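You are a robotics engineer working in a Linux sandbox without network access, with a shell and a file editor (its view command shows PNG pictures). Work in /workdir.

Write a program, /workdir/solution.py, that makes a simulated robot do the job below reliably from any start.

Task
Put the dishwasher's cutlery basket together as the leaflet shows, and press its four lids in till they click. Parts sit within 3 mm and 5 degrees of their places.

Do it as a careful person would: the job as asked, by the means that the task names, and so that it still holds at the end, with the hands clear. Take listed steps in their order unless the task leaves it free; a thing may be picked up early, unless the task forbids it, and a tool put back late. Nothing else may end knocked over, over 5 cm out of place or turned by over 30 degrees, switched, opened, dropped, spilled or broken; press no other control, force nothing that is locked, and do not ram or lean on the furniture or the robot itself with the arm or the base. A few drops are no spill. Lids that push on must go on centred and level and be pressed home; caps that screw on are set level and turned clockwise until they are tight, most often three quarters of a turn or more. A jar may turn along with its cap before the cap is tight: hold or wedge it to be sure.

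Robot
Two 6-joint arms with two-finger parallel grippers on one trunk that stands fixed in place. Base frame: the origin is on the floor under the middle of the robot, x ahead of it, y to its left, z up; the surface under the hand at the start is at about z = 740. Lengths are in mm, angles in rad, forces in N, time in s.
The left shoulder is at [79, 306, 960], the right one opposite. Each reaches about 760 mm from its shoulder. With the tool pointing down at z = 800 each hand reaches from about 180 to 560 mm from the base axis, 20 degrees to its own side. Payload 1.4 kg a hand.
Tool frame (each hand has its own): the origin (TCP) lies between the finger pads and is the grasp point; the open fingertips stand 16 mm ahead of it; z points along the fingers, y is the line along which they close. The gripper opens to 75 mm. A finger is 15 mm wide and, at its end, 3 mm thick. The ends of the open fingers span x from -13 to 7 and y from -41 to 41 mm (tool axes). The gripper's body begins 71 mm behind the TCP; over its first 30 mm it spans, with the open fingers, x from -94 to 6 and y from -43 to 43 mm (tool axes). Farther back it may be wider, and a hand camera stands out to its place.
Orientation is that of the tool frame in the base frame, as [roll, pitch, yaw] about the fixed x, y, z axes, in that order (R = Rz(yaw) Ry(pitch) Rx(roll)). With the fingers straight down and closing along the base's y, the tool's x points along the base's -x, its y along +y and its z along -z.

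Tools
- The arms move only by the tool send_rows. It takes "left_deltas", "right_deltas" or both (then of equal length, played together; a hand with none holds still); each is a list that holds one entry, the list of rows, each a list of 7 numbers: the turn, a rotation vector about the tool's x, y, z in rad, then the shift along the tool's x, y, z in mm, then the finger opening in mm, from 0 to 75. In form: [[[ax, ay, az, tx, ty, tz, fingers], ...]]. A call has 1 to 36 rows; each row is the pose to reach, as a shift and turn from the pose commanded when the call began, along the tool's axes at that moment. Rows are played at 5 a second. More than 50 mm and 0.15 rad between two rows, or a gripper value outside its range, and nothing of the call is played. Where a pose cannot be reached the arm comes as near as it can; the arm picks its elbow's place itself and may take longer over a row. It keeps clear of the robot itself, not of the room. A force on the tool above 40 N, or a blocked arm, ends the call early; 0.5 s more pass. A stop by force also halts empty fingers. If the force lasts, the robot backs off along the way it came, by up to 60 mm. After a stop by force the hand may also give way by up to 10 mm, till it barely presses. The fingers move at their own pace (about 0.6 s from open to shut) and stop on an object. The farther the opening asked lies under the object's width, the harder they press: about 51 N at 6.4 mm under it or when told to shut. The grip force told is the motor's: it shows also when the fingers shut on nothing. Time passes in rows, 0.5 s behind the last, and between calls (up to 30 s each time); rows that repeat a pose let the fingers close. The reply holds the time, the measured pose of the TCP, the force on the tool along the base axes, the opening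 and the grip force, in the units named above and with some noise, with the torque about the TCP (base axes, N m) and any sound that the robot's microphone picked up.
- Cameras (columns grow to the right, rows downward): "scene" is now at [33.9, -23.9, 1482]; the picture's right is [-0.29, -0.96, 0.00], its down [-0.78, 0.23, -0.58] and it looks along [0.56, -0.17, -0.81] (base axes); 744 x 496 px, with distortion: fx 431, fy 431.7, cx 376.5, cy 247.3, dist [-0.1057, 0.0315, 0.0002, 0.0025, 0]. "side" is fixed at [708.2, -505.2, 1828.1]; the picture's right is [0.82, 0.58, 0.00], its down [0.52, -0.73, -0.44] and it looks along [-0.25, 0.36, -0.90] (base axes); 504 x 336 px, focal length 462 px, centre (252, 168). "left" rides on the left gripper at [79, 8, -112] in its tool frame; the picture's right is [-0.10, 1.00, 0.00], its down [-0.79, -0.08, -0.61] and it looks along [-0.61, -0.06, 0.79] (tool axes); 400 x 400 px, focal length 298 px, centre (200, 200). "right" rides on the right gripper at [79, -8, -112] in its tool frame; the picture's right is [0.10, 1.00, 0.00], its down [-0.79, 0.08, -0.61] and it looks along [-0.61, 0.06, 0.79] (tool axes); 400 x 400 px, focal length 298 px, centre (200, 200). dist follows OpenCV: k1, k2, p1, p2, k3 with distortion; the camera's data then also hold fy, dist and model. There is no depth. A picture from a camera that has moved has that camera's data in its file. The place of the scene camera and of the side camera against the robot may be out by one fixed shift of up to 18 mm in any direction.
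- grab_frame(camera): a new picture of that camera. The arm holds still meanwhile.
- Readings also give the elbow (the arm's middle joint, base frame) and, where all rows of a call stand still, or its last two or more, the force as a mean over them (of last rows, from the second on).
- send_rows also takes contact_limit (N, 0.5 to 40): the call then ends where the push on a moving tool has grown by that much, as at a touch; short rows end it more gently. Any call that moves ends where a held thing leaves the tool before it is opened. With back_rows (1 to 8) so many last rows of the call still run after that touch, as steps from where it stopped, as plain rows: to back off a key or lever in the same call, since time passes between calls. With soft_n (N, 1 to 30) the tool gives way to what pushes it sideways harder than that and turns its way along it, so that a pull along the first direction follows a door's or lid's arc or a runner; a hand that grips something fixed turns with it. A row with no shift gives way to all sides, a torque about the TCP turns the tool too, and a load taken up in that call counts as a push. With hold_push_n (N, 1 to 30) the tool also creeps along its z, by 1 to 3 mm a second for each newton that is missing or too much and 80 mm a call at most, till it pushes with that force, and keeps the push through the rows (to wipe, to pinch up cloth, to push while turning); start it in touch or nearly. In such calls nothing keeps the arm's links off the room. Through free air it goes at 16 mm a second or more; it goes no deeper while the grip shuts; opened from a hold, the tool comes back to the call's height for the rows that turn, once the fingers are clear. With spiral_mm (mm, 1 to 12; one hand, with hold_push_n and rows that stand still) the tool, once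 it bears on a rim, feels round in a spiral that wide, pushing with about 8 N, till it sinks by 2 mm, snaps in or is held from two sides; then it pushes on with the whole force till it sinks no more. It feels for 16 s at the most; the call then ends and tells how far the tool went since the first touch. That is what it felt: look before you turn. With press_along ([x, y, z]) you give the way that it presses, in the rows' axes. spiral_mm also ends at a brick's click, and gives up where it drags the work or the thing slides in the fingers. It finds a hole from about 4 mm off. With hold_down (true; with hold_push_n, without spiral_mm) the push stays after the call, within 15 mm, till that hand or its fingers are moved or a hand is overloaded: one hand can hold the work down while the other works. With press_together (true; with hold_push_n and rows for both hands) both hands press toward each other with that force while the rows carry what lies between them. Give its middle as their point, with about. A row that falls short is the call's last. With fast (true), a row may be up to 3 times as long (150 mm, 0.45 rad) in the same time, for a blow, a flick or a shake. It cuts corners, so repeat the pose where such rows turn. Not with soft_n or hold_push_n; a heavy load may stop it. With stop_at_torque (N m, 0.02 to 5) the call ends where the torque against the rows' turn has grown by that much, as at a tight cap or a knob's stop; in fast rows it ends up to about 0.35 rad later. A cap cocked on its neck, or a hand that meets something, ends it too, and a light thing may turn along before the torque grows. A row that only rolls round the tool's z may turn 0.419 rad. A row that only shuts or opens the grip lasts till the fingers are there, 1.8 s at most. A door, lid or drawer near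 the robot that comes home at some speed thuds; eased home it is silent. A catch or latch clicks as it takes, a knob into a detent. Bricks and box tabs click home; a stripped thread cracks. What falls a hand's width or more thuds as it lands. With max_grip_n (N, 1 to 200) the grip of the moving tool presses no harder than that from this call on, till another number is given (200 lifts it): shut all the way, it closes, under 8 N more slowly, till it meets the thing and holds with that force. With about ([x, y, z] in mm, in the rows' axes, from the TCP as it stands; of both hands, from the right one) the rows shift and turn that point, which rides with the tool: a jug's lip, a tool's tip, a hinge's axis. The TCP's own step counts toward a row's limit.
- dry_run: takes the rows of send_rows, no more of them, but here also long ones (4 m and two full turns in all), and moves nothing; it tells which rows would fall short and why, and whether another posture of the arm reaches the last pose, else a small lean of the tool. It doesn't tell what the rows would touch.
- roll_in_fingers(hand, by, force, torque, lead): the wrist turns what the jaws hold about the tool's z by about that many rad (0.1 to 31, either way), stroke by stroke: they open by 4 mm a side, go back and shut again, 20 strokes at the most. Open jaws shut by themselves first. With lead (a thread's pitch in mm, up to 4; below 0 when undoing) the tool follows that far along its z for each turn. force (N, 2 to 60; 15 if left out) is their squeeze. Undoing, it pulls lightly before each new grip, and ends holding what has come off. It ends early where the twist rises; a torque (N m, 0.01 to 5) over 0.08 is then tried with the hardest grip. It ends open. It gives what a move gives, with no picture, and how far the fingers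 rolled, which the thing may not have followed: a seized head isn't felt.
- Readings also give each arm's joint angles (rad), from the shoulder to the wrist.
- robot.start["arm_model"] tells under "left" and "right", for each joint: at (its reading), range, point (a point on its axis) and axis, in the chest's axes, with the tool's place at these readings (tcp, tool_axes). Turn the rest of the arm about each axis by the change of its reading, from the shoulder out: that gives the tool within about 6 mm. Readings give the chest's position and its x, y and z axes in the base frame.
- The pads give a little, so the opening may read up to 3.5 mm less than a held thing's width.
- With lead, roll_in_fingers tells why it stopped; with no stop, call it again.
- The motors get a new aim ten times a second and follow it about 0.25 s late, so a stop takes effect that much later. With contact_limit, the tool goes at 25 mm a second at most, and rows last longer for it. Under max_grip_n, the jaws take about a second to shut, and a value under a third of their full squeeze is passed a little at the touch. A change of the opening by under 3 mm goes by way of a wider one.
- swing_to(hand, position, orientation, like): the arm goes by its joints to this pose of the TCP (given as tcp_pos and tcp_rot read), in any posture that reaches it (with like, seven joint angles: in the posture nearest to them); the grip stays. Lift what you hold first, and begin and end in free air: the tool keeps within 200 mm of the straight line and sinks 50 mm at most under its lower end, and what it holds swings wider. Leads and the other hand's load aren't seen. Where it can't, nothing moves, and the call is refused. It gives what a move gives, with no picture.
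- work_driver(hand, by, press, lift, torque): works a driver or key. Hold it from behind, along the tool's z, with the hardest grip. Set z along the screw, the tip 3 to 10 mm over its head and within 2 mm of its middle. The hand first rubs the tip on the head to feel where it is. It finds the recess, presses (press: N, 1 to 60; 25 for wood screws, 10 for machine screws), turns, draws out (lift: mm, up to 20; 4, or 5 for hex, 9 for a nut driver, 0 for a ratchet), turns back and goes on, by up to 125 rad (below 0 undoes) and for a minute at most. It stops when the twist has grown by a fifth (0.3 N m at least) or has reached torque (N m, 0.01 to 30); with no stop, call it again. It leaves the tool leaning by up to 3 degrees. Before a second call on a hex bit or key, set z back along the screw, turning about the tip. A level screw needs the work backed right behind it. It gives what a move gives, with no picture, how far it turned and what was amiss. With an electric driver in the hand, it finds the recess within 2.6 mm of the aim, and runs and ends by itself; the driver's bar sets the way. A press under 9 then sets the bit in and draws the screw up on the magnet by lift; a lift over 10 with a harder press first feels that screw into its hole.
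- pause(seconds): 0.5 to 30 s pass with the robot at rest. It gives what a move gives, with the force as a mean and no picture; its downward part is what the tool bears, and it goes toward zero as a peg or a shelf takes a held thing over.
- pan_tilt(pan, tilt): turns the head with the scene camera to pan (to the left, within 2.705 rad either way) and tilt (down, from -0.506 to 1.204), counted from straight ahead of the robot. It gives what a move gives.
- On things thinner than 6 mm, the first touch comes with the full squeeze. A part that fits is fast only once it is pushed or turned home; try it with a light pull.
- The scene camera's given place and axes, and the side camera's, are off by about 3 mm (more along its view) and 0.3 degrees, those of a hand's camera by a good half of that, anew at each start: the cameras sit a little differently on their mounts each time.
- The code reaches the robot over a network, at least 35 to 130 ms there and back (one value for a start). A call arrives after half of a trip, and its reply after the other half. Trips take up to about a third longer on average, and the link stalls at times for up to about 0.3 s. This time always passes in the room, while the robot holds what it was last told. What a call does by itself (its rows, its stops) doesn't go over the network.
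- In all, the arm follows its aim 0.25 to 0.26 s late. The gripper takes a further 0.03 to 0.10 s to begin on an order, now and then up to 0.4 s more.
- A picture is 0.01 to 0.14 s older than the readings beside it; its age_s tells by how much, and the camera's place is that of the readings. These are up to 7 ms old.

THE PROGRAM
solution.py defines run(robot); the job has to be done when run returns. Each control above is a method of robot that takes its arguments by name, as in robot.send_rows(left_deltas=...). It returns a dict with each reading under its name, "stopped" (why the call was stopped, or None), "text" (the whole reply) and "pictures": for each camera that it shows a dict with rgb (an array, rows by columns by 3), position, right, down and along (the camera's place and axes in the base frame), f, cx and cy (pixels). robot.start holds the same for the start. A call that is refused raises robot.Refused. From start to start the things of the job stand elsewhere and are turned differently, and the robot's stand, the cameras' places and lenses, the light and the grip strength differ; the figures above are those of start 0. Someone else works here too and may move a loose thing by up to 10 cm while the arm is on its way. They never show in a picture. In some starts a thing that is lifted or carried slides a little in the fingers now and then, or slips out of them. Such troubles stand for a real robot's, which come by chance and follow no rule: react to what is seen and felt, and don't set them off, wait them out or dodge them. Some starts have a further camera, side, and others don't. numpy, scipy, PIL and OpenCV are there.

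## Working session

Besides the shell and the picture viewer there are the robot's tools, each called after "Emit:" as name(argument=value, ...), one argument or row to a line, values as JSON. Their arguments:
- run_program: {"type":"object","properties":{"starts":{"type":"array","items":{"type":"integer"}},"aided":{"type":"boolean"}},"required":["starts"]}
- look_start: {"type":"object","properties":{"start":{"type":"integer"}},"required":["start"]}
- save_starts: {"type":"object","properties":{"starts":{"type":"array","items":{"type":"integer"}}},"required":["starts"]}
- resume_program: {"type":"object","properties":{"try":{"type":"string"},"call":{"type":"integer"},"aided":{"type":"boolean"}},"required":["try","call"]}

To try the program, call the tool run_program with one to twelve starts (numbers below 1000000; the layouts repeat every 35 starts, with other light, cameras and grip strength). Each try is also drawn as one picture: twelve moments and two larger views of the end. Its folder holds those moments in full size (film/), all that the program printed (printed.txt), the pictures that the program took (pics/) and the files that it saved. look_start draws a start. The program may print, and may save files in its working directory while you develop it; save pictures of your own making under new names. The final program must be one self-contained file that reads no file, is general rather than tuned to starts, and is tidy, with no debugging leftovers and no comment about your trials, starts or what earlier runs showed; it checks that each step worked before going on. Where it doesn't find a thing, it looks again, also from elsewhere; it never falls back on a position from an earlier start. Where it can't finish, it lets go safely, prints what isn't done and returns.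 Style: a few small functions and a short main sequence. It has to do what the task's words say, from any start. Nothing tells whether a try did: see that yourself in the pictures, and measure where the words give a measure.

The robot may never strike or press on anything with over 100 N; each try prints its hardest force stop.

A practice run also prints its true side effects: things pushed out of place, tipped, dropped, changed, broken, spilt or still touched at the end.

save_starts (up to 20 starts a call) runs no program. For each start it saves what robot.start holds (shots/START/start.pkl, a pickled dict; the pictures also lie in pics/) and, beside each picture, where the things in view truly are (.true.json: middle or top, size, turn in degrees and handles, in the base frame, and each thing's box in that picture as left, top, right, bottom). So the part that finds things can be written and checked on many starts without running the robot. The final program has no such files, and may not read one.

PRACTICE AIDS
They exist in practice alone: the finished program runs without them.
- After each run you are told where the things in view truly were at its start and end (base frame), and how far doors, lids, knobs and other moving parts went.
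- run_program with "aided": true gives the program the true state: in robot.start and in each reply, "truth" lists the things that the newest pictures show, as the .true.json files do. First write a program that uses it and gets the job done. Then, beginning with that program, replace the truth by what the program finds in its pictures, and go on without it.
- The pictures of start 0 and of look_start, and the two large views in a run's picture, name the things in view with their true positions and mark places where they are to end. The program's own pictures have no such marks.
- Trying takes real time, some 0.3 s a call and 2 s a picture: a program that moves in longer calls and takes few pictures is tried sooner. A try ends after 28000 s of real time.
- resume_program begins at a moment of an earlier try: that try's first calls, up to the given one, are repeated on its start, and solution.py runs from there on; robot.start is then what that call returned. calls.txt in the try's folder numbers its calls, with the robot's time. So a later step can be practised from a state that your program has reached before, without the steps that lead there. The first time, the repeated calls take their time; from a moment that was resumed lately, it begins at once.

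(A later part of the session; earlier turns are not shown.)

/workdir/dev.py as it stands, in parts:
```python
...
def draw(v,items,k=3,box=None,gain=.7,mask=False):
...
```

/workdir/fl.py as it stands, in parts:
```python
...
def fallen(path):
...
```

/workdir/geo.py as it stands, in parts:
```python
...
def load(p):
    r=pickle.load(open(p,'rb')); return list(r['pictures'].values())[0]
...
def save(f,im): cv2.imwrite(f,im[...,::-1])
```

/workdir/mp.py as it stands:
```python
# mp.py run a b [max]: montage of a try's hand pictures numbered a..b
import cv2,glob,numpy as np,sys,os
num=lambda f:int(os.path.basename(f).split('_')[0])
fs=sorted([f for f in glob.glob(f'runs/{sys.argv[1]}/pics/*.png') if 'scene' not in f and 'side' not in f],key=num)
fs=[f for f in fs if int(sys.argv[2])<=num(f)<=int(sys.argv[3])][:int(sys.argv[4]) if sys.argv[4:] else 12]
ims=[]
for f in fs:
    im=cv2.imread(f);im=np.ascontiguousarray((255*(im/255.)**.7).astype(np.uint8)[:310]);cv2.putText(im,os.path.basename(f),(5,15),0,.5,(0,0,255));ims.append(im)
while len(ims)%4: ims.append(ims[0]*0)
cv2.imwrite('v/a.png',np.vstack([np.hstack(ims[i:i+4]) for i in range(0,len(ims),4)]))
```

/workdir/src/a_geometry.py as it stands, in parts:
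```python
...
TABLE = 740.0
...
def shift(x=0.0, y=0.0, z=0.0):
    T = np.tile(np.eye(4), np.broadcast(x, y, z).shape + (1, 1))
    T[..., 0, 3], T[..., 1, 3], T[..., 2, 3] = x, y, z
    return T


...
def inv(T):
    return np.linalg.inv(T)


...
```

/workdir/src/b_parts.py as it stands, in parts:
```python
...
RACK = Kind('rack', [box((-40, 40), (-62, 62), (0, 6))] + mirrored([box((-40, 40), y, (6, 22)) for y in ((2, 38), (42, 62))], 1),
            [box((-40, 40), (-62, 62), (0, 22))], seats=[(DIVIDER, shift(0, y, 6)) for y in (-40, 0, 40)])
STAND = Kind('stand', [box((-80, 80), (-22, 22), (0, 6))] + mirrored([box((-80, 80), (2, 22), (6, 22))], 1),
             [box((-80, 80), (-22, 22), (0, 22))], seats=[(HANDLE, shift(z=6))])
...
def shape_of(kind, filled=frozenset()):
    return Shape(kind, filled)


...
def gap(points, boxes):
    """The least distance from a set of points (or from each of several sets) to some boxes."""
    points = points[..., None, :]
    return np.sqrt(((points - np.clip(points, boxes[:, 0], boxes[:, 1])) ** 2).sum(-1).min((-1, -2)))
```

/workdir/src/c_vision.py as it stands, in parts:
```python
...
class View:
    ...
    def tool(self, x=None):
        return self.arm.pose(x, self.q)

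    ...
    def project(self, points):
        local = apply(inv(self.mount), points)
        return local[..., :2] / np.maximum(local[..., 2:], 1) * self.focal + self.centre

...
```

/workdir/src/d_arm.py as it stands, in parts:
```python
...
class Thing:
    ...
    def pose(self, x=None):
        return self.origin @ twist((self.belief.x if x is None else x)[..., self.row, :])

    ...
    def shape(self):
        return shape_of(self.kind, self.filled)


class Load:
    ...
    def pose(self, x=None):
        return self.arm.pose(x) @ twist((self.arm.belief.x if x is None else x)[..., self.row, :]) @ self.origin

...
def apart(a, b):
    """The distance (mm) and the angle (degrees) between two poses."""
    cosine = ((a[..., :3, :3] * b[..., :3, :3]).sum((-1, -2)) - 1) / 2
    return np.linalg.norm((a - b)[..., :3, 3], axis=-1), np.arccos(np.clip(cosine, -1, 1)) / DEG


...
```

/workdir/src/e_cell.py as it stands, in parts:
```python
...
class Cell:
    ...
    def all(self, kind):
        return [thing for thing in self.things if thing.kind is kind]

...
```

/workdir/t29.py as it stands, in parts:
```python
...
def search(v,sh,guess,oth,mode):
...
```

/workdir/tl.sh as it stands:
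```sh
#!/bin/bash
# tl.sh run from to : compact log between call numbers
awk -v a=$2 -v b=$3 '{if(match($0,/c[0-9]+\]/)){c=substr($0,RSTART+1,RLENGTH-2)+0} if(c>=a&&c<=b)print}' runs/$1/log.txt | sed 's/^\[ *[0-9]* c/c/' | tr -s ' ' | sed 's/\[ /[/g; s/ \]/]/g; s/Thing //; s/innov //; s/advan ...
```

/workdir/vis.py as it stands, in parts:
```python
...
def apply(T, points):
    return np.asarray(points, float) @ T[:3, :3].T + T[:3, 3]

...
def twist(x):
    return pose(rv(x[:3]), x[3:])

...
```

View /workdir/v/a.png

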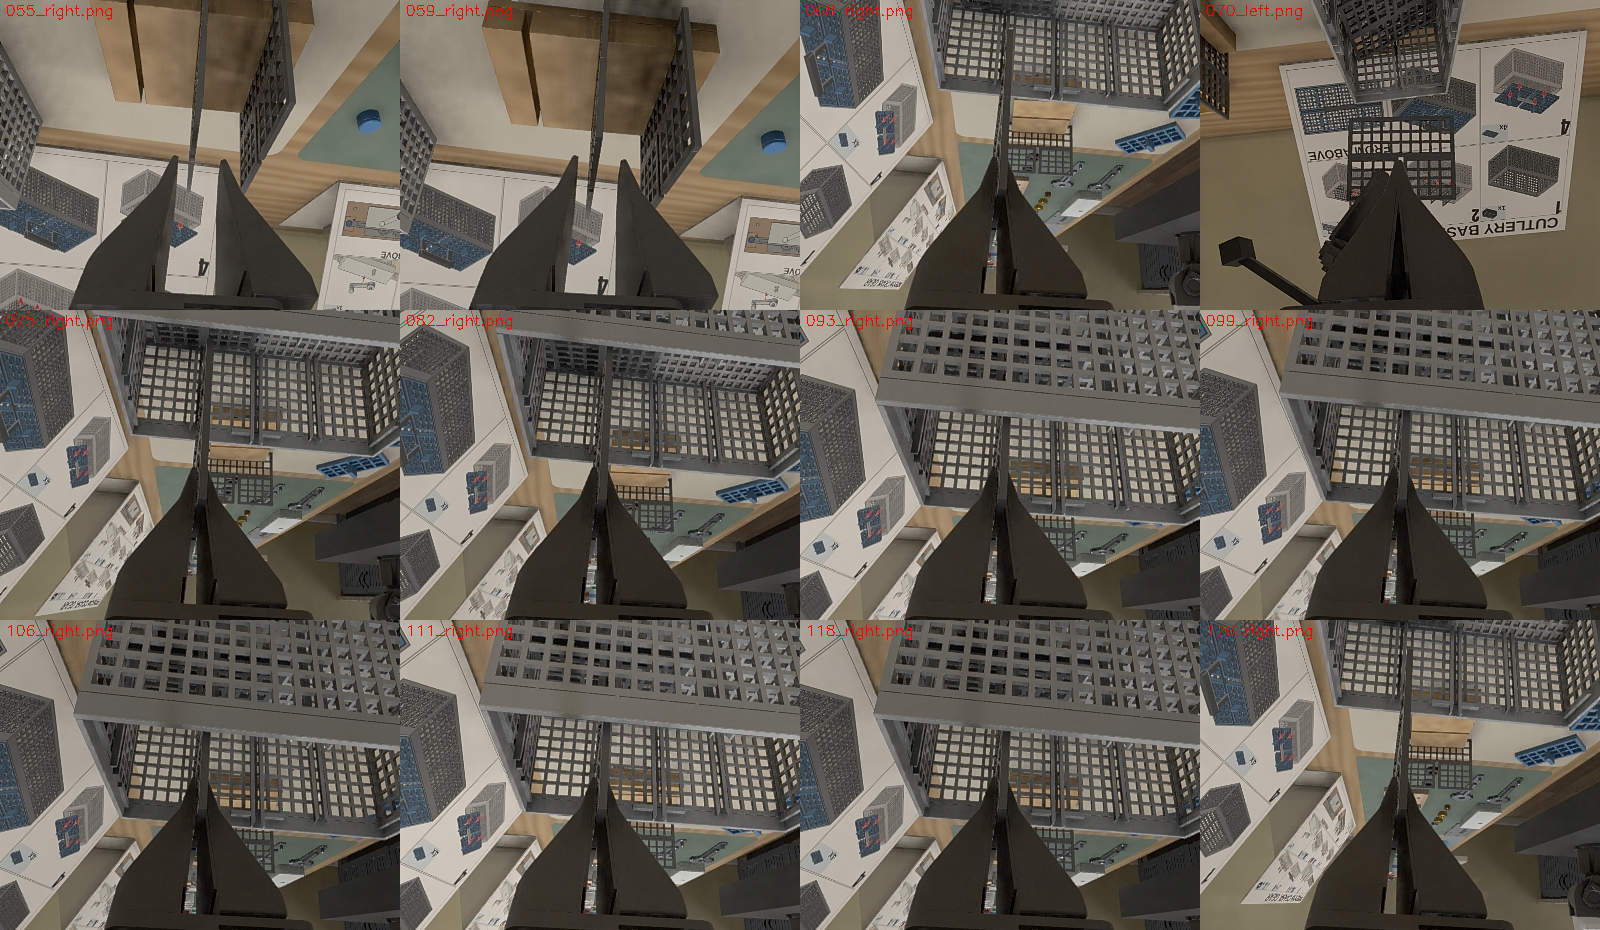

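```bash
cd /workdir && cat > sl.py <<'E'
import glob,re,sys,collections,numpy as np
rows=[]
for p in sorted(glob.glob('runs/0[2-3]*/log.txt')):
    kind=None;first=False
    for l in open(p):
        if '] grasp' in l: kind=l.split('grasp')[1].split()[0];first=True
        if '] gauge' in l:
            v=np.array([float(x) for x in re.search(r'gauge \[([^\]]*)\]',l).group(1).split()])
            if first and (abs(v[1])>5 or abs(v[5])>4): print(p[5:-8],kind,v[[1,3,5]].round(1),l.split()[-1])
            if first: rows.append((p,kind))
            first=False
        if 'slipped' in l: print(p[5:-8],'SLIP',l.strip()[:80])
print(collections.Counter(k for _,k in rows))
E
python3 sl.py; python3 mp.py 039_start1051 36 56 8
```

```text
028_start27 rack [4.6 1.  5. ] 2.1
028_start29 lid [-5.3  0.7 -2.2] 22.9
028_start36 lid [-16.8   2.6   3.3] 22.6
028_start68 SLIP [ 268 c142] TROUBLE the handle slipped out of the right hand
029_start1016 lid [-7.   0.9  1.1] 5.8
029_start1021 rack [ 3.  -1.   4.4] 2.3
029_start1021 rack [ 0.6 -0.6  4.7] 2.2
034_start1 stand [ 0.6 -0.4  5.1] 9.0
034_start1015 stand [ 1.6  3.7 -4.1] 8.9
034_start24 stand [ 2.7  3.2 12.4] 9.0
034_start27 SLIP [ 336 c204] RESULT B(-1,1)(-1,0)(0,0) <B the stand is not where it was> A(0,0)(4
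035_start1 SLIP [ 449 c330] TROUBLE the handle slipped out of the right hand
035_start1 SLIP raise Trouble(f'the {self.load.kind.name} slipped out of the {self.name} hand')
035_start1 SLIP <run_path>.Trouble: the handle slipped out of the right hand
035_start1 SLIP [ 449 c330] RESULT B -0/-0 -1/-0; A -0/-0 -2/-0; B -1/-0 -1/2; A -1/0 -2/-1; B -
035_start1015 basket [ 1.9  5.1 -4.5] 8.9
036_start1015 stand [ 5.  -1.8  0.4] 2.3
036_start24 stand [ 4.4  8.7 13.6] 1.8
037_start1029 rack [ 4.9 -0.8  4.4] 2.1
037_start1029 rack [ 4.3 -0.   4.7] 2.2
037_start1032 rack [ 7.3 -0.9  4.1] 2.0
037_start1033 stand [ 7.7  3.9 13.4] 2.4
038_start1032 rack [ 3.3 -0.4  4.8] 2.3
038_start1032 stand [ 9.9  2.2 15.2] 1.9
038_start1039 stand [ 4.2  2.5 10.4] 2.0
038_start1043 rack [4.2 0.1 6.6] 2.2
Counter({'lid': 368, 'rack': 254, 'stand': 121, 'basket': 52})
```

View /workdir/v/a.png

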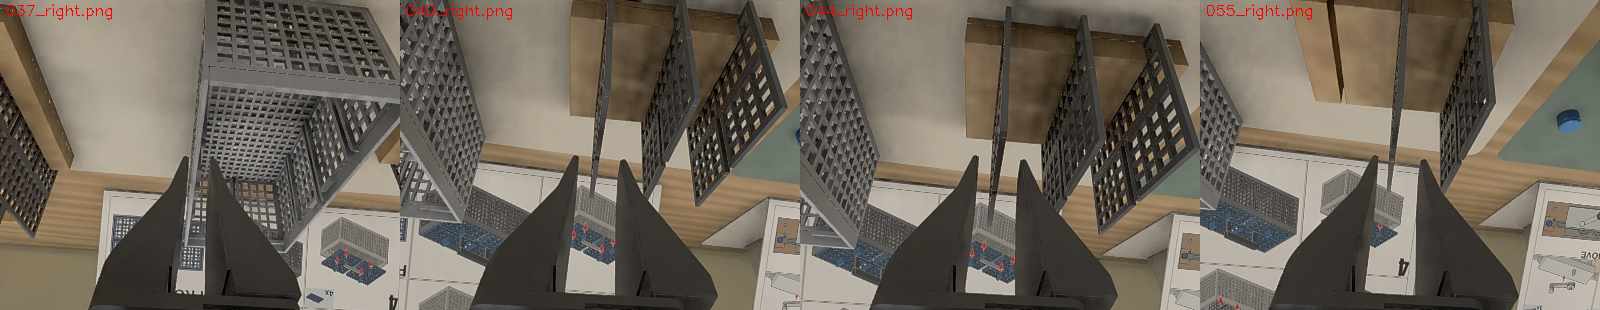

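```bash
cd /workdir && ./tl.sh 028_start68 134 146 150; echo; ./tl.sh 035_start1 322 331 150; echo; ./tl.sh 034_start27 190 204 200 | tail -8; python3 -c "
import cv2,numpy as np
ims=[cv2.imread(f'runs/{r}/film.png')[600:1000,20:620] for r in ('028_start68','035_start1','034_start27')]
cv2.imwrite('v/a.png',np.hstack(ims))"; cat old/tumbles.py; cat exp8.py
```

```text
c134] travel right [322.9 -214. 927.] [180. 20. 171.8] spare 12.1
c136] see#80 right stand s 33.1 q 1.04 [-0.26 0.05 -0.18 0.97 -3.18 -0.56]
c138] see#81 right stand s 30.4 q 0.92 [0.03 0.14 -0.33 1.78 -0.9 -0.84]
c141] grasp stand miss [-0.09 0.2 -0.16 0.24 0.01 0.25] after [-0.11 0.2 -0.21 0.25 0.32 0.14] width 2.5
c142] !! stopped in row 9 (right hand): the held thing left the tool; the commanded pose is now the measured one ['stopped in row 9 (right hand): the 
c142] TROUBLE the handle slipped out of the right hand
c142] TROUBLE no handle is left to take
c142] TROUBLE no handle is left to take
c142] TROUBLE no handle is left to take
c142] TROUBLE no handle is left to take
c142] TROUBLE no handle is left to take
c142] TROUBLE no handle is left to take
c142] TROUBLE no handle is left to take
c142] TROUBLE no handle is left to take
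c142] travel right [260. -400. 1000.] [180. 0. 180.] spare 19.1

c322] gauge [0.11 0.26 -0.09 0.15 -0.04 0.13] width 8.7
c326] see#152 right basket s 22.3 q 0.44 [0.01 -0.08 -0.2 1.6 -1.5 0.2]
c330] TROUBLE the handle slipped out of the right hand
c330] Traceback (most recent call last):
 File "solution.py", line 1460, in run
 attempt(seat)
 ~~~~~~~^^^^^^
 File "solution.py", line 1433, in attempt
 return f()
 File "solution.py", line 1444, in seat
 insert(cell,arm,*seat_for(cell,arm))
 ~~~~~~^^^^^^^^^^^^^^^^^^^^^^^^^^^^^^
 File "solution.py", line 1271, in insert
 home = (enter(cell, arm, seat, (0, 0, 1, -1)[load.tries - 1])
 ~~~~~^^^^^^^^^^^^^^^^^^^^^^^^^^^^^^^^^^^^^^^^^^^^^^^^
 File "solution.py", line 1207, in enter
 if advance(arm, *goals) > 2 and all(advance(arm, goals[-1], push=push) > 2 for push in (.7, 1.4)):
 ~~~~~~~^^^^^^^^^^^^^
 File "solution.py", line 1187, in advance
 arm.line(*(goal @ arm.load.grip for goal in goals), step=step, push=push)
 ~~~~~~~~^^^^^^^^^^^^^^^^^^^^^^^^^^^^^^^^^^^^^^^^^^^^^^^^^^^^^^^^^^^^^^^^^
 File "solution.py", line 568, in line
 return self.follow(self.path([self.pose(), *goals], step), push)
 ~~~~~~~~~~~^^^^^^^^^^^^^^^^^^^^^^^^^^^^^^^^^^^^^^^^^^^^^^
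 File "solution.py", line 553, in follow
 done = self.send(path + self.bias + self.lag * ways)
 File "solution.py", line 538, in send
 raise Trouble(f'the {self.load.kind.name} slipped out of the {self.name} hand')
<run_path>.Trouble: the handle slipped out of the right hand

c330] RESULT B -0/-0 -1/-0; A -0/-0 -2/-0; B -1/-0 -1/2; A -1/0 -2/-1; B -0/-1 -2/-0; A -0/-1 -1/-1; B -0/-0 -1/-0; <the handle slipped out of the rig

c193] plan right handle 0 [419.9 -278.9 826.3] [-180. 25.1 164.8] room 0.93
c193] travel right [419.9 -278.9 926.3] [-180. 25.1 164.8] spare -2.8
c195] see#112 right stand s 33.7 q 0.94 [-0. 0.22 -0.05 -1.62 2.41 0.05]
c198] see#113 right stand s 32.4 q 0.91 [-0.08 0.12 -0.22 0.07 -0.6 0.28]
c201] grasp stand miss [-0.01 -0.01 -0. -0.1 0.46 -0.56] after [-0.01 -0.01 0. -0.32 0.12 -0.56] width 2.5
c203] travel right [349. -127.1 975.9] [-179.9 24.7 164.2] spare 0.0
c204] !! stopped in row 9 (right hand): the held thing left the tool; the commanded pose is now the measured one ['stopped in row 9 (right hand): the held thing left the tool; the commanded pose is no
c204] RESULT B(-1,1)(-1,0)(0,0) <B the stand is not where it was> A(0,0)(4,3)(5,3) B(0,1)(0,0)(0,0) A(0,0)(-1,-1)(0,-1) B(0,0)(1,1)(1,1) <A the handle slipped out of the right hand>
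def tumbles(cell, views, kind, area):
    """The likeliest poses of a plate that has fallen within an area, found by letting random ones vie with each other."""
    random, seen, (half, _, top) = np.random.default_rng(cell.setbacks), [cues(cell, view, kind) for view in views], kind.solids[0][1]
    middle, ticks = shift(z=top / 2), np.array(list(itertools.product(np.linspace(-1, 1, 7), [0], np.linspace(-1, 1, 5))))
    within, around = ticks * (half - 8, 0, top / 2 - 8), (ticks * (half + 10, 0, top / 2 + 10))[np.abs(ticks).max(1) == 1]
    poses = shift(*random.uniform(*area, (6000, 2)).T) @ twist(np.c_[Rotation.random(6000, random).as_rotvec(), np.zeros((6000, 3))])
    poses = shift(z=TABLE - apply(poses, within)[..., 2].min(1) + random.uniform(0, 35, 6000)) @ poses
    for size in np.geomspace(1, .08, 12):
        found = np.array([cue(apply(poses, np.vstack([within, around]))) for cue in seen])
        lattice_there = found.prod(-1).sum(0) / (found[..., 1].sum(0) + .5)
        best = poses[np.argsort(.6 * lattice_there[:, len(within):].mean(1) - lattice_there[:, :len(within)].mean(1))[:300]]
        poses = np.vstack([best, np.repeat(best, 9, 0) @ twist(random.normal(size=(2700, 6)) * size * (.3, .3, .3, 20, 20, 20))])
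    return best[0] @ turn('y', np.arange(4) * np.pi / 2) @ inv(middle)




def dump(cell,views,name,extra):
    pickle.dump(dict(x=cell.belief.x,cov=cell.belief.cov,mounts=[a.mount for a in cell.arms],qs=[a.q for a in cell.arms],area=cell.area,
        things=[(t.kind.name,t.filled,t.origin,t.row) for t in cell.things],
        views=[dict(rgb=v.rgb,f=v.focal,cx=v.centre[0]+.5,cy=v.centre[1]+.5,q=v.q,arm=v.arm.name) for v in views],**extra),open(name+'.pkl','wb'))
def run(robot):
    spy=Spy(robot);cell=Cell(spy);out=[]
    rng=np.random.default_rng(int(abs(robot.start['left_tcp_pos'][0]*1000+robot.start['right_tcp_pos'][1]*77)))
    def truth(name):
        g=spy.grab_frame(camera='scene')
        return [t for t in g['truth'] if name in t['name']]
    def attempt(f):
        for _ in range(4):
            try:
                if cell.missing: survey(cell)
                return f()
            except Trouble as t:
                out.append(f'<{t}>');LOG('TROUBLE',t)
                if 'slipped' in str(t): raise
                back_off(cell)
        raise Trouble('gave up')
    def hold(kind,lift=True):
        parts=supply(cell,kind);parts=parts[2*rng.integers(len(parts)//2):][:2]
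        opts=[(room(arm,lifted(p.thing.pose()@p.pose),g[None])[0],k,arm,p,g) for arm in cell.arms for p in parts for k,g in enumerate(kind.grips)]
        r,_,arm,part,grip=next(o for o in sorted(opts,key=lambda o:-o[0]) if graspable(cell,*o[2:]))
        if lift: take(cell,arm,part,grip,3)
        else: arm.load=Load(arm,part,grasp(cell,arm,part,grip),3);part.thing.filled-={part.seat}
        return arm
    def toward(arm,k):
        d=cell.basket.pose()[:2,3]-arm.load.pose()[:2,3];return shift(*d*k)@arm.pose()
    def collect(kind,arm):
        last=arm.load.pose();arm.load=None;arm.rise(60);views=[]
        for a in cell.arms:
            cell.park(cell.other(a))
            for aim in ((0,0),(-60,60*a.side),(50,-70*a.side)):
                if v:=cell.glance(a,(*last[:2,3]+aim,TABLE),400): views.append(v);study(cell,[v],BENCH)
        for a in cell.arms: cell.park(a)
        t=truth('basket '+kind.name);dump(cell,views,'fallen_'+kind.name,dict(last=last,truth=t,kind=kind.name))
        out.append(str([(x['centre'],x['tilt']) for x in t if x['tilt']>3]))
    try:
        for kind,n in ((DIVIDER,2),(HANDLE,3)):
            try:
                for i in range(n):
                    arm=attempt(lambda:hold(kind));n0=_NC[0]
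                    goal=toward(arm,.4)
                    if arm.solve(goal)[1]>.03: cell.travel(arm,goal)
                    attempt(lambda:put_back(cell,arm));out.append(f'{kind.name[0]}{_NC[0]-n0}')
            except Trouble as t:
                out.append(str(t));collect(kind,next(a for a in cell.arms if a.load))
        for kind in (HANDLE,DIVIDER):
            if not supply(cell,kind): continue
            arm=attempt(lambda:hold(kind,False));z=rng.uniform(40,200);arm.rise(min(z,150))
            goal=(toward(arm,(z-150)/70) if z>150 else arm.pose())@turn('y',rng.uniform(0,12)*DEG)
            if arm.solve(goal)[1]>.03: arm.line(goal)
            load,arm.load=arm.load,None;arm.fingers(25.);arm.load=load;out.append(f'drop{z:.0f}');collect(kind,arm)
    except Exception as e:
        out.append(repr(e));LOG(traceback.format_exc())
    LOG('RESULT',' '.join(out))
```

View /workdir/v/a.png

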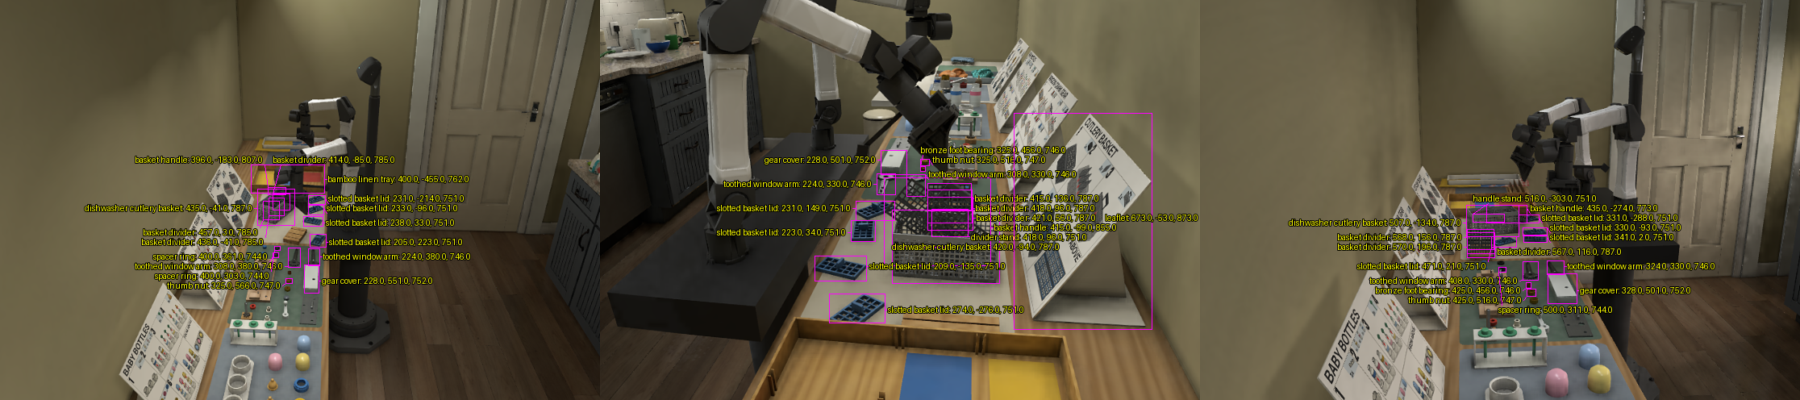

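```bash
cd /workdir && cat fl.py t30.py core.py 2>/dev/null | head -120; python3 -c "
import glob,pickle
for f in sorted(glob.glob('runs/036_*/fallen_*.pkl')):
    d=pickle.load(open(f,'rb'));print(f[5:-4],len(d['views']),[(t['centre'],t['tilt']) for t in d['truth'] if t['tilt']>3])
print(d['truth'][0])
"
```

```text
import os
os.environ['OPENBLAS_NUM_THREADS']='1'
from core import *
import core,sys,glob,types
core.LOG=lambda *a:None;core.SHOW=lambda *a:None
class R0:
    def __init__(s): s.start=pickle.load(open('/workdir/shots/0/start.pkl','rb'))
def fallen(path):
    d=pickle.load(open(path,'rb'));cell=Cell(R0());cell.belief.x,cell.belief.cov,cell.area=d['x'],d['cov'],d['area']
    for a,m,q in zip(cell.arms,d['mounts'],d['qs']): a.mount,a.q,a.aim,a.width=m,q,q,0.;a.opening=0.
    for name,filled,origin,row in d['things']:
        t=next(t for t in cell.missing if t.row==row);t.filled,t.origin=filled,origin;cell.missing.remove(t);cell.things.append(t)
    views=[]
    for v in d['views']:
        a=cell.arms[v['arm']=='right'];w=View(v,a);w.q=v['q'];views.append(w)
    return cell,views,K[d['kind']],d
if __name__=='__main__':
    ims=[]
    for p in sorted(glob.glob(f'runs/{sys.argv[1]}_*/fallen_{sys.argv[2]}.pkl')):
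        cell,views,kind,d=fallen(p);v=views[3 if sys.argv[2]=='handle' else 0]
        im=np.ascontiguousarray(draw(v,[],k=.8));cv2.putText(im,p.split('/')[1][9:],(5,15),0,.5,(255,0,0));ims.append(im)
    while len(ims)%4: ims.append(ims[0]*0)
    save(f'v/{sys.argv[2]}.png',np.vstack([np.hstack(ims[i:i+4]) for i in range(0,len(ims),4)]))
from fl import *
ims=[]
for p in sorted(glob.glob(f'runs/036_*/fallen_{sys.argv[1]}.pkl')):
    cell,views,kind,d=fallen(p);t0=time.time()
    area=d['last'][:2,3]+[[-170],[170]]
    P=tumbles(cell,views,kind,area);mid=(0,0,kind.solids[0][1,2]/2)
    print(p[9:-19],len(views),apply(P[0],mid).round(0),np.degrees(np.arccos(np.abs(P[0][2,1]))).round(),[(t['centre'],t['tilt']) for t in d['truth'] if t['tilt']>3],f'{time.time()-t0:.1f}s')
    v=views[3 if sys.argv[1]=='handle' else 0];ims.append(draw(v,[(shape_of(kind),inv(v.tool())@P[0])],k=.8))
save('v/a.png',np.vstack([np.hstack(ims[i:i+4]) for i in range(0,len(ims),4)]))
import glob
for f in sorted(glob.glob('/workdir/src/[a-y]_*.py'))+['/workdir/devtools.py']: exec(compile(open(f).read(),f,'exec'))
K={k.name:k for k in (BASKET,RACK,STAND,LID,DIVIDER,HANDLE)}
036_start1/fallen_divider 6 [([341.0, 4.0, 741.0], 90)]
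036_start1/fallen_handle 6 [([450.0, -254.0, 757.0], 101)]
036_start1015/fallen_divider 6 [([497.0, 205.0, 749.0], 90)]
036_start1015/fallen_handle 6 [([485.0, -249.0, 801.0], 55)]
036_start1021/fallen_divider 6 []
036_start1021/fallen_handle 6 [([417.0, -139.0, 791.0], 41)]
036_start14/fallen_divider 6 [([507.0, 229.0, 796.0], 31)]
036_start14/fallen_handle 6 [([316.0, -177.0, 755.0], 81)]
036_start24/fallen_divider 6 [([548.0, 160.0, 796.0], 31)]
036_start24/fallen_handle 6 [([468.0, -133.0, 761.0], 96)]
036_start27/fallen_divider 6 [([556.0, 29.0, 746.0], 90)]
036_start27/fallen_handle 6 [([453.0, -344.0, 783.0], 76)]
036_start68/fallen_divider 6 []
036_start68/fallen_handle 6 []
036_start8/fallen_divider 6 [([486.0, 169.0, 796.0], 31)]
036_start8/fallen_handle 6 [([513.0, -283.0, 780.0], 75)]
{'name': 'basket handle', 'centre': [513.0, -283.0, 780.0], 'size': [195.0, 10.0, 134.0], 'yaw': -1.0, 'tilt': 75, 'foot_top_z': [758.0, 803.0]}
```

```bash
cd /workdir && python3 fl.py 036 handle && python3 fl.py 036 divider && python3 -c "
import cv2,numpy as np
cv2.imwrite('v/a.png',np.vstack([cv2.imread('v/handle.png'),cv2.imread('v/divider.png')]))"; grep -h RESULT runs/036_*/log.txt | cut -c1-260
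```

```text
[ 564 c390] RESULT d13 d32 h14 h15 <the handle does not go back into its slot> <the handle does not go back into its slot> <the handle does not go back into its slot> h191 drop48 [([450.0, -254.0, 757.0], 101)] drop189 [([341.0, 4.0, 741.0], 90)]
[ 490 c363] RESULT <the divider does not go back into its slot> d76 d32 h15 <the handle does not go back into its slot> h93 h13 drop189 [([485.0, -249.0, 801.0], 55)] drop123 [([497.0, 205.0, 749.0], 90)]
[ 495 c316] RESULT <the divider does not go back into its slot> d66 <the divider does not go back into its slot> d86 h23 h13 h13 drop161 [([417.0, -139.0, 791.0], 41)] drop59 []
[ 563 c394] RESULT <the divider does not go back into its slot> <the divider does not go back into its slot> d118 d34 h14 <the handle does not go back into its slot> h80 h24 drop127 [([316.0, -177.0, 755.0], 81)] drop148 [([507.0, 229.0, 796.0], 31)]
[ 317 c214] RESULT d14 d34 h16 h14 h15 drop112 [([468.0, -133.0, 761.0], 96)] drop92 [([548.0, 160.0, 796.0], 31)]
[ 385 c261] RESULT d35 d13 h59 h16 h14 drop82 [([453.0, -344.0, 783.0], 76)] drop179 [([556.0, 29.0, 746.0], 90)]
[ 583 c417] RESULT d13 d14 <the handle does not go back into its slot> <the handle does not go back into its slot> <the handle does not go back into its slot> h186 h13 <the handle does not go back into its slot> h66 drop175 [] drop155 []
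[ 478 c344] RESULT <the divider does not go back into its slot> d62 d31 <the handle does not go back into its slot> h77 h40 h14 drop116 [([513.0, -283.0, 780.0], 75)] drop67 [([486.0, 169.0, 796.0], 31)]
```

View /workdir/v/a.png

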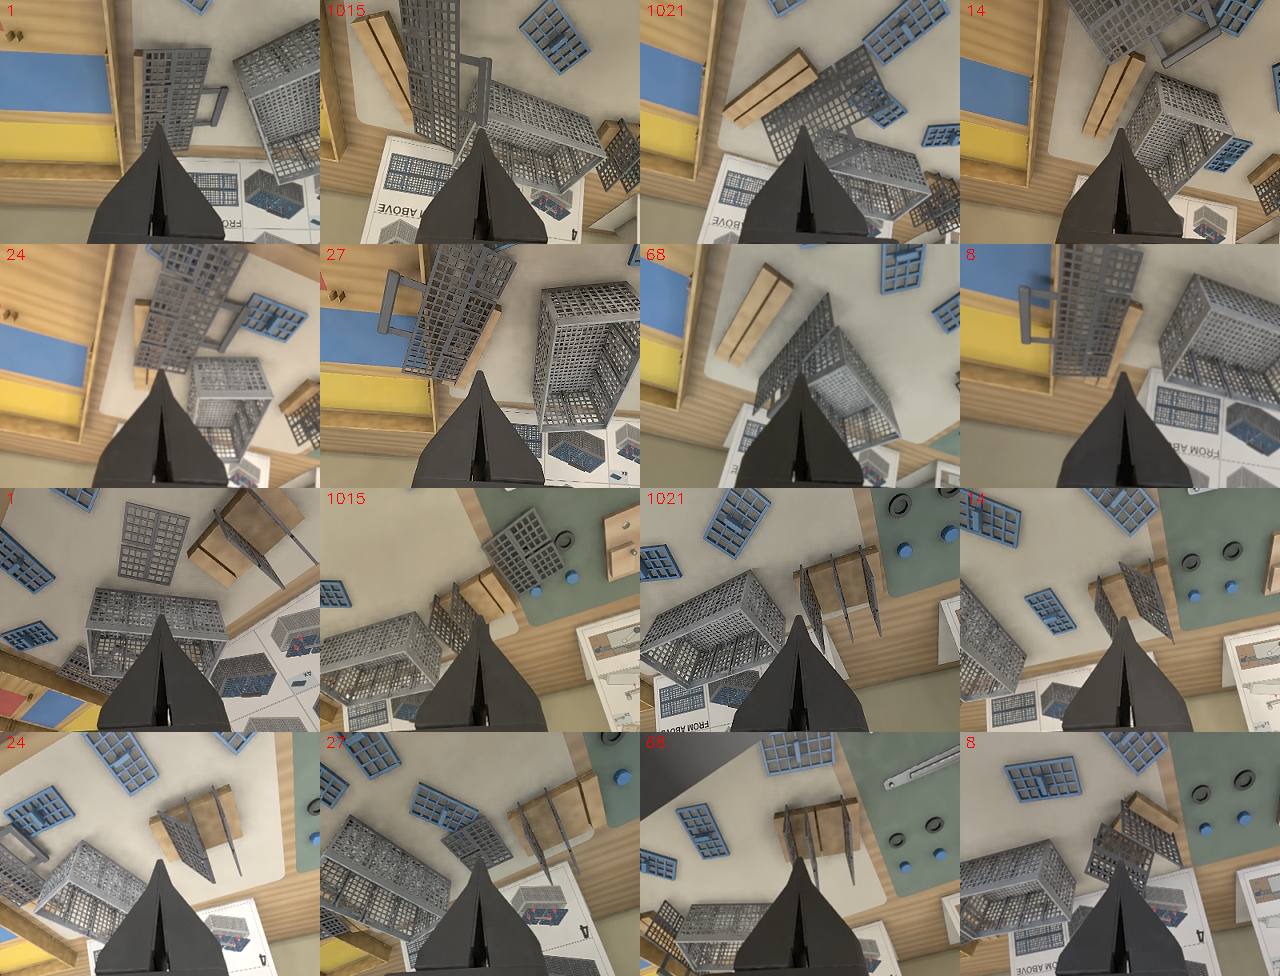

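```bash
cd /workdir && sed -i 's/^ims=\[\]/exec(open("old\/tumbles.py").read())\nims=[]/' t30.py && python3 t30.py handle; cp v/a.png v/b.png; python3 t30.py divider;  python3 -c "
import cv2,numpy as np
cv2.imwrite('v/a.png',np.vstack([cv2.imread('v/b.png'),cv2.imread('v/a.png')]))"
```

```text
start 6 [ 441. -266.  771.] 25.0 [([450.0, -254.0, 757.0], 101)] 1.5s
start101 6 [ 699. -250.  789.] 87.0 [([485.0, -249.0, 801.0], 55)] 0.8s
start102 6 [ 406. -149.  780.] 41.0 [([417.0, -139.0, 791.0], 41)] 0.8s
start1 6 [ 304. -195.  753.] 12.0 [([316.0, -177.0, 755.0], 81)] 0.9s
start2 6 [ 461. -149.  789.] 33.0 [([468.0, -133.0, 761.0], 96)] 0.9s
start2 6 [ 427. -319.  811.] 22.0 [([453.0, -344.0, 783.0], 76)] 0.8s
start6 6 [ 640. -111.  785.] 50.0 [] 0.8s
start 6 [628. -68. 783.] 75.0 [([513.0, -283.0, 780.0], 75)] 0.8s
start1 6 [336.   6. 746.] 17.0 [([341.0, 4.0, 741.0], 90)] 1.4s
start1015 6 [490. 191. 756.] 23.0 [([497.0, 205.0, 749.0], 90)] 0.8s
start1021 6 [620.  68. 822.] 31.0 [] 0.8s
start14 6 [690. 129. 817.] 31.0 [([507.0, 229.0, 796.0], 31)] 0.8s
start24 6 [586. -14. 804.] 14.0 [([548.0, 160.0, 796.0], 31)] 0.8s
start27 6 [547.  25. 743.] 3.0 [([556.0, 29.0, 746.0], 90)] 0.8s
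start68 6 [218. 363. 784.] 82.0 [] 0.8s
start8 6 [632. 196. 801.] 67.0 [([486.0, 169.0, 796.0], 31)] 0.9s
```

View /workdir/v/a.png

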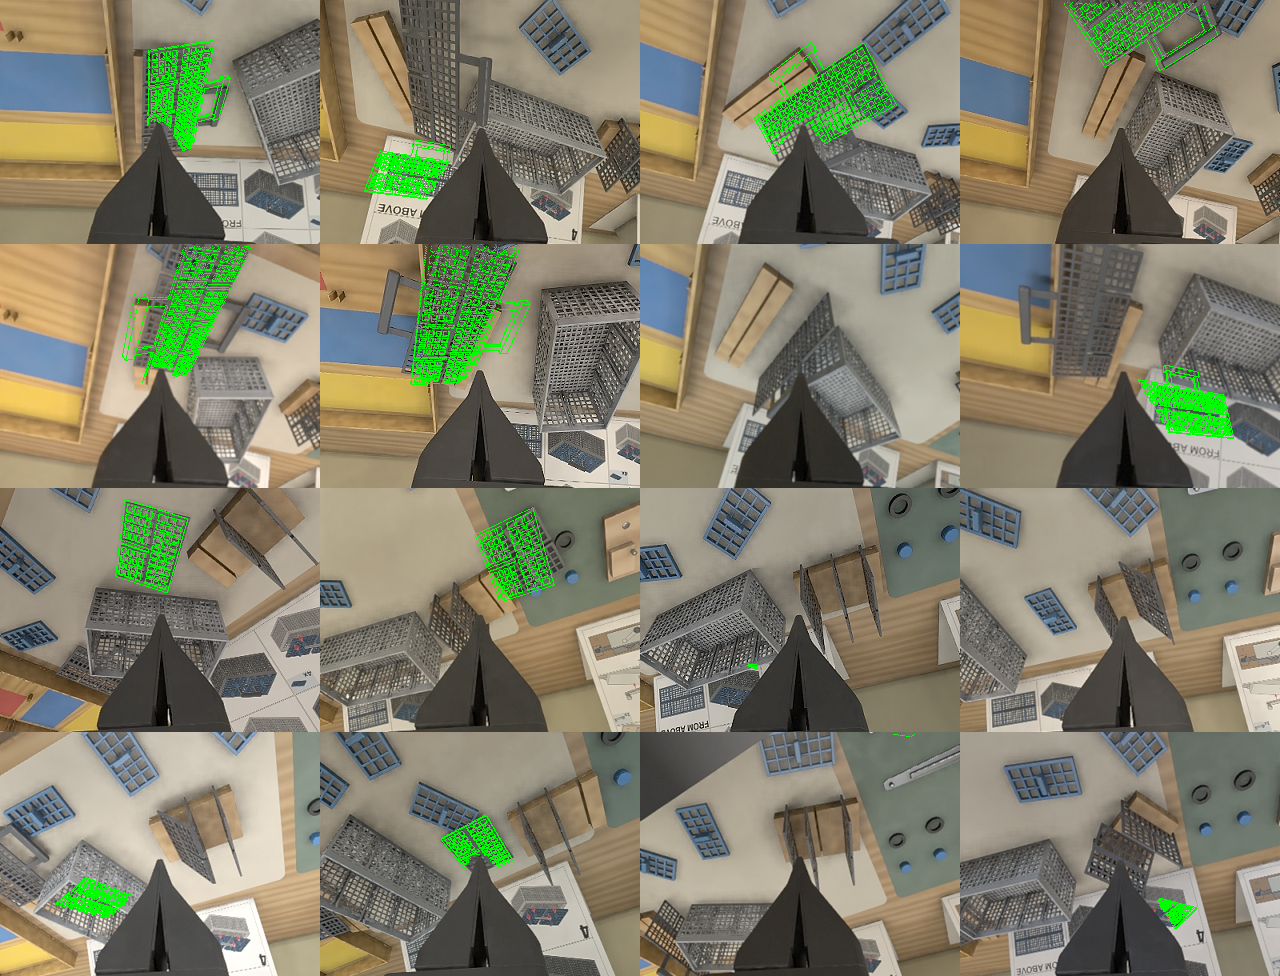

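```bash
cd /workdir && cat > t40.py <<'E'
from fl import *
ims=[]
for p,k in (('1015/fallen_handle',3),('8/fallen_handle',3),('27/fallen_handle',4),('1015/fallen_divider',0),('14/fallen_divider',1),('8/fallen_divider',1)):
    cell,views,kind,d=fallen(f'runs/036_start{p}.pkl');v=views[k]
    print(p,d['last'][:3,3].round(),[(t['centre'],t['tilt']) for t in d['truth'] if t['tilt']>3])
    g=v.grey;dark=cv2.morphologyEx(g,cv2.MORPH_OPEN,np.ones((11,11),np.uint8));lev=np.percentile(g[:280],70)
    th=cv2.morphologyEx(g,cv2.MORPH_CLOSE,np.ones((11,11),np.uint8))-dark
    row=[draw(v,[],k=1)]+[np.dstack([np.clip(x*255,0,255).astype(np.uint8)[:305]]*3) for x in ((v.busy+1)/2,(lev-dark)/1.2,th)]
    ims.append(cv2.resize(np.hstack(row),None,fx=.62,fy=.62,interpolation=cv2.INTER_AREA))
save('v/a.png',np.hstack([np.vstack(ims[:3]),np.vstack(ims[3:])]))
E
python3 t40.py
```

```text
1015/fallen_handle [ 535. -203.  891.] [([485.0, -249.0, 801.0], 55)]
8/fallen_handle [ 547. -228.  856.] [([513.0, -283.0, 780.0], 75)]
27/fallen_handle [ 496. -300.  825.] [([453.0, -344.0, 783.0], 76)]
1015/fallen_divider [525. 135. 858.] [([497.0, 205.0, 749.0], 90)]
14/fallen_divider [515. 216. 891.] [([507.0, 229.0, 796.0], 31)]
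8/fallen_divider [470. 186. 804.] [([486.0, 169.0, 796.0], 31)]
```

View /workdir/v/a.png

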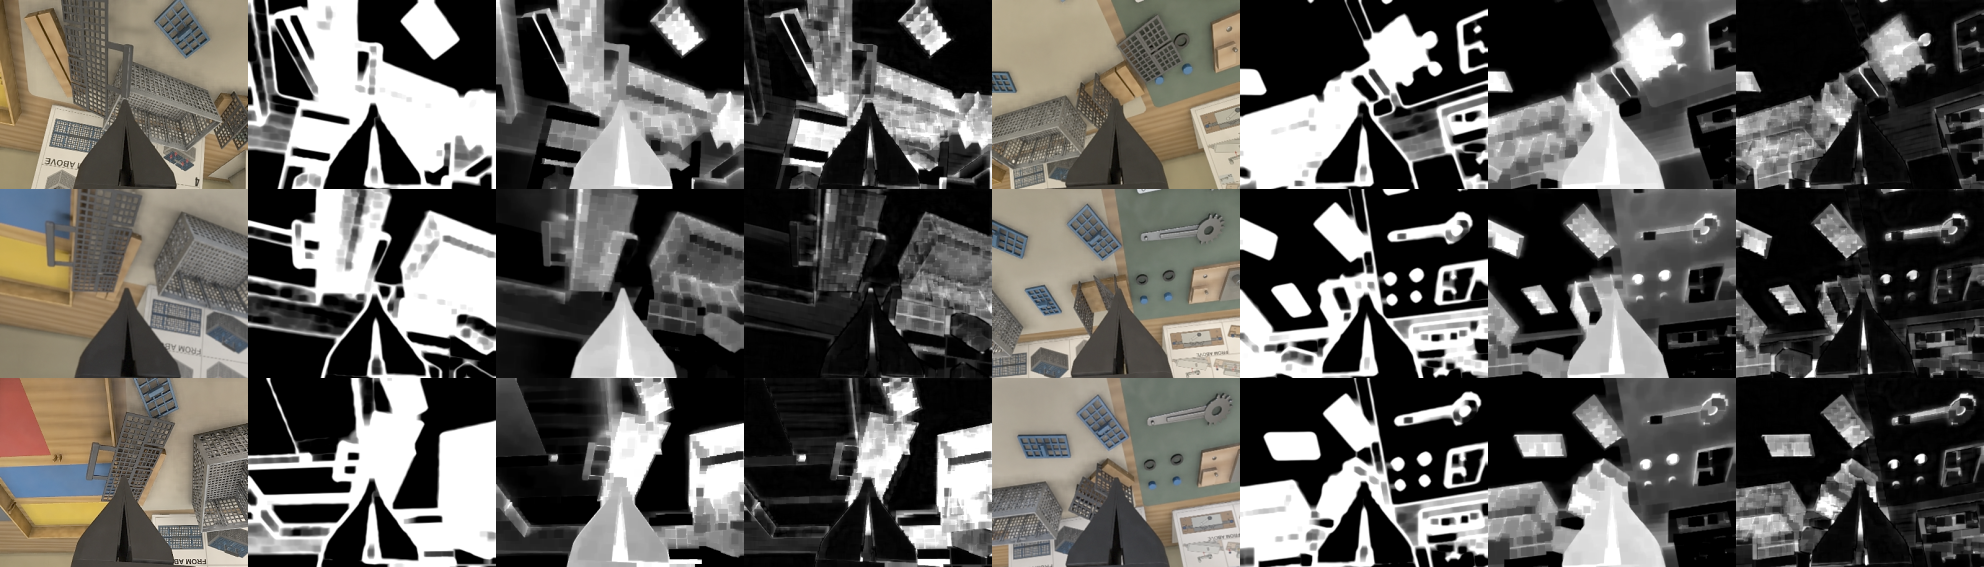

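```bash
cd /workdir && cat > t41.py <<'E'
from fl import *
def darkness(v):
    light=cv2.morphologyEx(np.log(v.rgb.max(2).astype(np.float32)+15),cv2.MORPH_OPEN,np.ones((9,9),np.uint8))
    return np.clip((np.percentile(light[v.free>0],70)-cv2.GaussianBlur(light,(0,0),1))/.5,0,1)
def cues(cell, view):
    free, to_tool = view.free.astype(np.float32), inv(view.tool())
    for thing in cell.things:
        for solid in thing.shape.solids[int(thing.kind in (RACK,STAND)):]:
            corners = view.project(apply(to_tool @ thing.pose(), list(itertools.product(*solid.T))))
            cv2.fillConvexPoly(free, cv2.convexHull(corners.astype(np.int32)), 0)
    cue = (2*darkness(view)-1)*free
    return lambda points: cv2.remap(cue, view.project(apply(to_tool, points)).astype(np.float32), None, cv2.INTER_NEAREST)
def tumbles(cell, views, kind, last, W=.7):
    random, seen = np.random.default_rng(cell.setbacks), [cues(cell, view) for view in views]
    middle=shift(z=kind.solids[0][1,2]/2)
    spots = random.uniform(-1,1,(900, 1, 3)) * (kind.half[0]+12, 0, 110)
    gaps = gap(apply(middle,spots), np.array(kind.boxes))
    on, off = spots[gaps < 1.5, 0][:70], spots[(gaps > 5) & (gaps < 11), 0][:70]
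    def merit(poses):
        pts=apply(poses,on);low=pts[...,2].min(-1)-TABLE
        return sum(cue(pts).mean(-1) - W * cue(apply(poses, off)).mean(-1) for cue in seen)/len(seen) + np.minimum(low,0)/30 - (np.linalg.norm(poses[:,:2,3]-last[:2],axis=1)/300)**4
    poses = shift(*random.normal(last[:2], 60, (8000, 2)).T) @ twist(np.c_[Rotation.random(8000, random).as_rotvec(), np.zeros((8000, 3))])
    poses = shift(z=TABLE - apply(poses, on)[..., 2].min(1) + random.exponential(20, 8000)) @ poses
    poses=poses[np.argsort(-merit(poses))[:200]]
    for size in np.geomspace(1, .12, 24):
        trials = poses[:,None] @ twist(random.normal(size=(len(poses)*12, 6)) * size * (.25, .25, .25, 15, 15, 15)).reshape(-1,12,4,4)
        trials[:,0]=poses
        m=merit(trials.reshape(-1,4,4)).reshape(-1,12)
        poses=trials[np.arange(len(poses)),m.argmax(1)][np.argsort(-m.max(1))[:int(len(poses)*.93)]]
    picks=[]
    for p in poses:
        if all(apart(p,q)[0]>20 or abs(p[:3,1]@q[:3,1])<.95 or p[:3,2]@q[:3,2]<.9 for q in picks): picks.append(p)
    picks=np.array(picks[:6])
    return picks @ inv(middle),merit(picks)
if __name__=='__main__':
  ims=[]
  for p in sorted(glob.glob(f'runs/036_*/fallen_{sys.argv[1]}.pkl')):
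    cell,views,kind,d=fallen(p);t0=time.time()
    P,m=tumbles(cell,views,kind,d['last'][:3,3]);mid=(0,0,kind.solids[-1][1,2]/2)
    print(p[14:-18],[(t['centre'],t['tilt']) for t in d['truth'] if t['tilt']>3],f'{time.time()-t0:.1f}s',*[f'{apply(q,mid).round(0)} {np.degrees(np.arccos(q[2,2])):.0f} {s:.2f}|' for q,s in zip(P[:3],m)])
    v=views[3 if sys.argv[1]=='handle' else 0];ims.append(draw(v,[(shape_of(kind),inv(v.tool())@P[0])],k=.8))
  save(f'v/{sys.argv[1]}.png',np.vstack([np.hstack(ims[i:i+4]) for i in range(0,len(ims),4)]))
E
(python3 t41.py handle > v/h.txt & python3 t41.py divider > v/d.txt; wait); cat v/h.txt v/d.txt; python3 -c "
import cv2,numpy as np
cv2.imwrite('v/a.png',np.vstack([cv2.imread('v/handle.png'),cv2.imread('v/divider.png')]))"
```

```text
1 [([450.0, -254.0, 757.0], 101)] 1.8s [ 444. -254.  760.] 101 0.93| [ 440. -290.  790.] 63 0.93| [ 446. -293.  768.] 70 0.91|
1015 [([485.0, -249.0, 801.0], 55)] 1.3s [ 684. -229.  820.] 81 0.71| [ 503. -280.  769.] 99 0.67| [ 661. -223.  829.] 75 0.67|
1021 [([417.0, -139.0, 791.0], 41)] 1.3s [ 405. -160.  767.] 137 0.91| [ 411. -137.  791.] 44 0.91| [ 405. -165.  766.] 115 0.89|
14 [([316.0, -177.0, 755.0], 81)] 1.4s [ 345. -193.  827.] 34 0.65| [ 345. -232.  794.] 64 0.64| [ 479. -109.  801.] 67 0.64|
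24 [([468.0, -133.0, 761.0], 96)] 1.3s [ 497. -130.  768.] 99 0.89| [ 459. -135.  765.] 95 0.81| [ 496. -160.  777.] 77 0.81|
27 [([453.0, -344.0, 783.0], 76)] 1.3s [ 435. -346.  782.] 72 0.91| [ 447. -306.  770.] 111 0.91|
68 [] 1.3s [ 350. -124.  830.] 84 0.64| [415. -42. 824.] 73 0.63| [ 352. -117.  820.] 109 0.62|
8 [([513.0, -283.0, 780.0], 75)] 1.2s [ 505. -291.  775.] 72 1.00| [ 504. -252.  767.] 103 0.92|
1/ [([341.0, 4.0, 741.0], 90)] 2.1s [338.   5. 741.] 89 1.17| [340.   6. 741.] 90 1.09|
1015/ [([497.0, 205.0, 749.0], 90)] 1.5s [500. 197. 753.] 86 0.77| [496. 193. 771.] 62 0.75| [459. 169. 800.] 44 0.73|
1021/ [] 1.4s [504. 160. 791.] 160 0.67| [502. 156. 787.] 152 0.66| [489. 142. 791.] 67 0.64|
14/ [([507.0, 229.0, 796.0], 31)] 1.3s [453. 265. 795.] 31 0.65| [509. 198. 749.] 81 0.64| [437. 269. 796.] 29 0.60|
24/ [([548.0, 160.0, 796.0], 31)] 1.4s [549. 161. 757.] 89 0.70| [537. 185. 761.] 64 0.70| [534. 182. 752.] 88 0.66|
27/ [([556.0, 29.0, 746.0], 90)] 1.2s [543.  26. 743.] 90 1.14| [541.  25. 744.] 88 1.13|
68/ [] 1.2s [306. 175. 761.] 71 0.57| [266. 199. 801.] 73 0.53| [311. 171. 750.] 95 0.53|
8/ [([486.0, 169.0, 796.0], 31)] 1.2s [613. 197. 795.] 164 0.77| [614. 199. 798.] 135 0.75| [482. 171. 782.] 31 0.75|
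```

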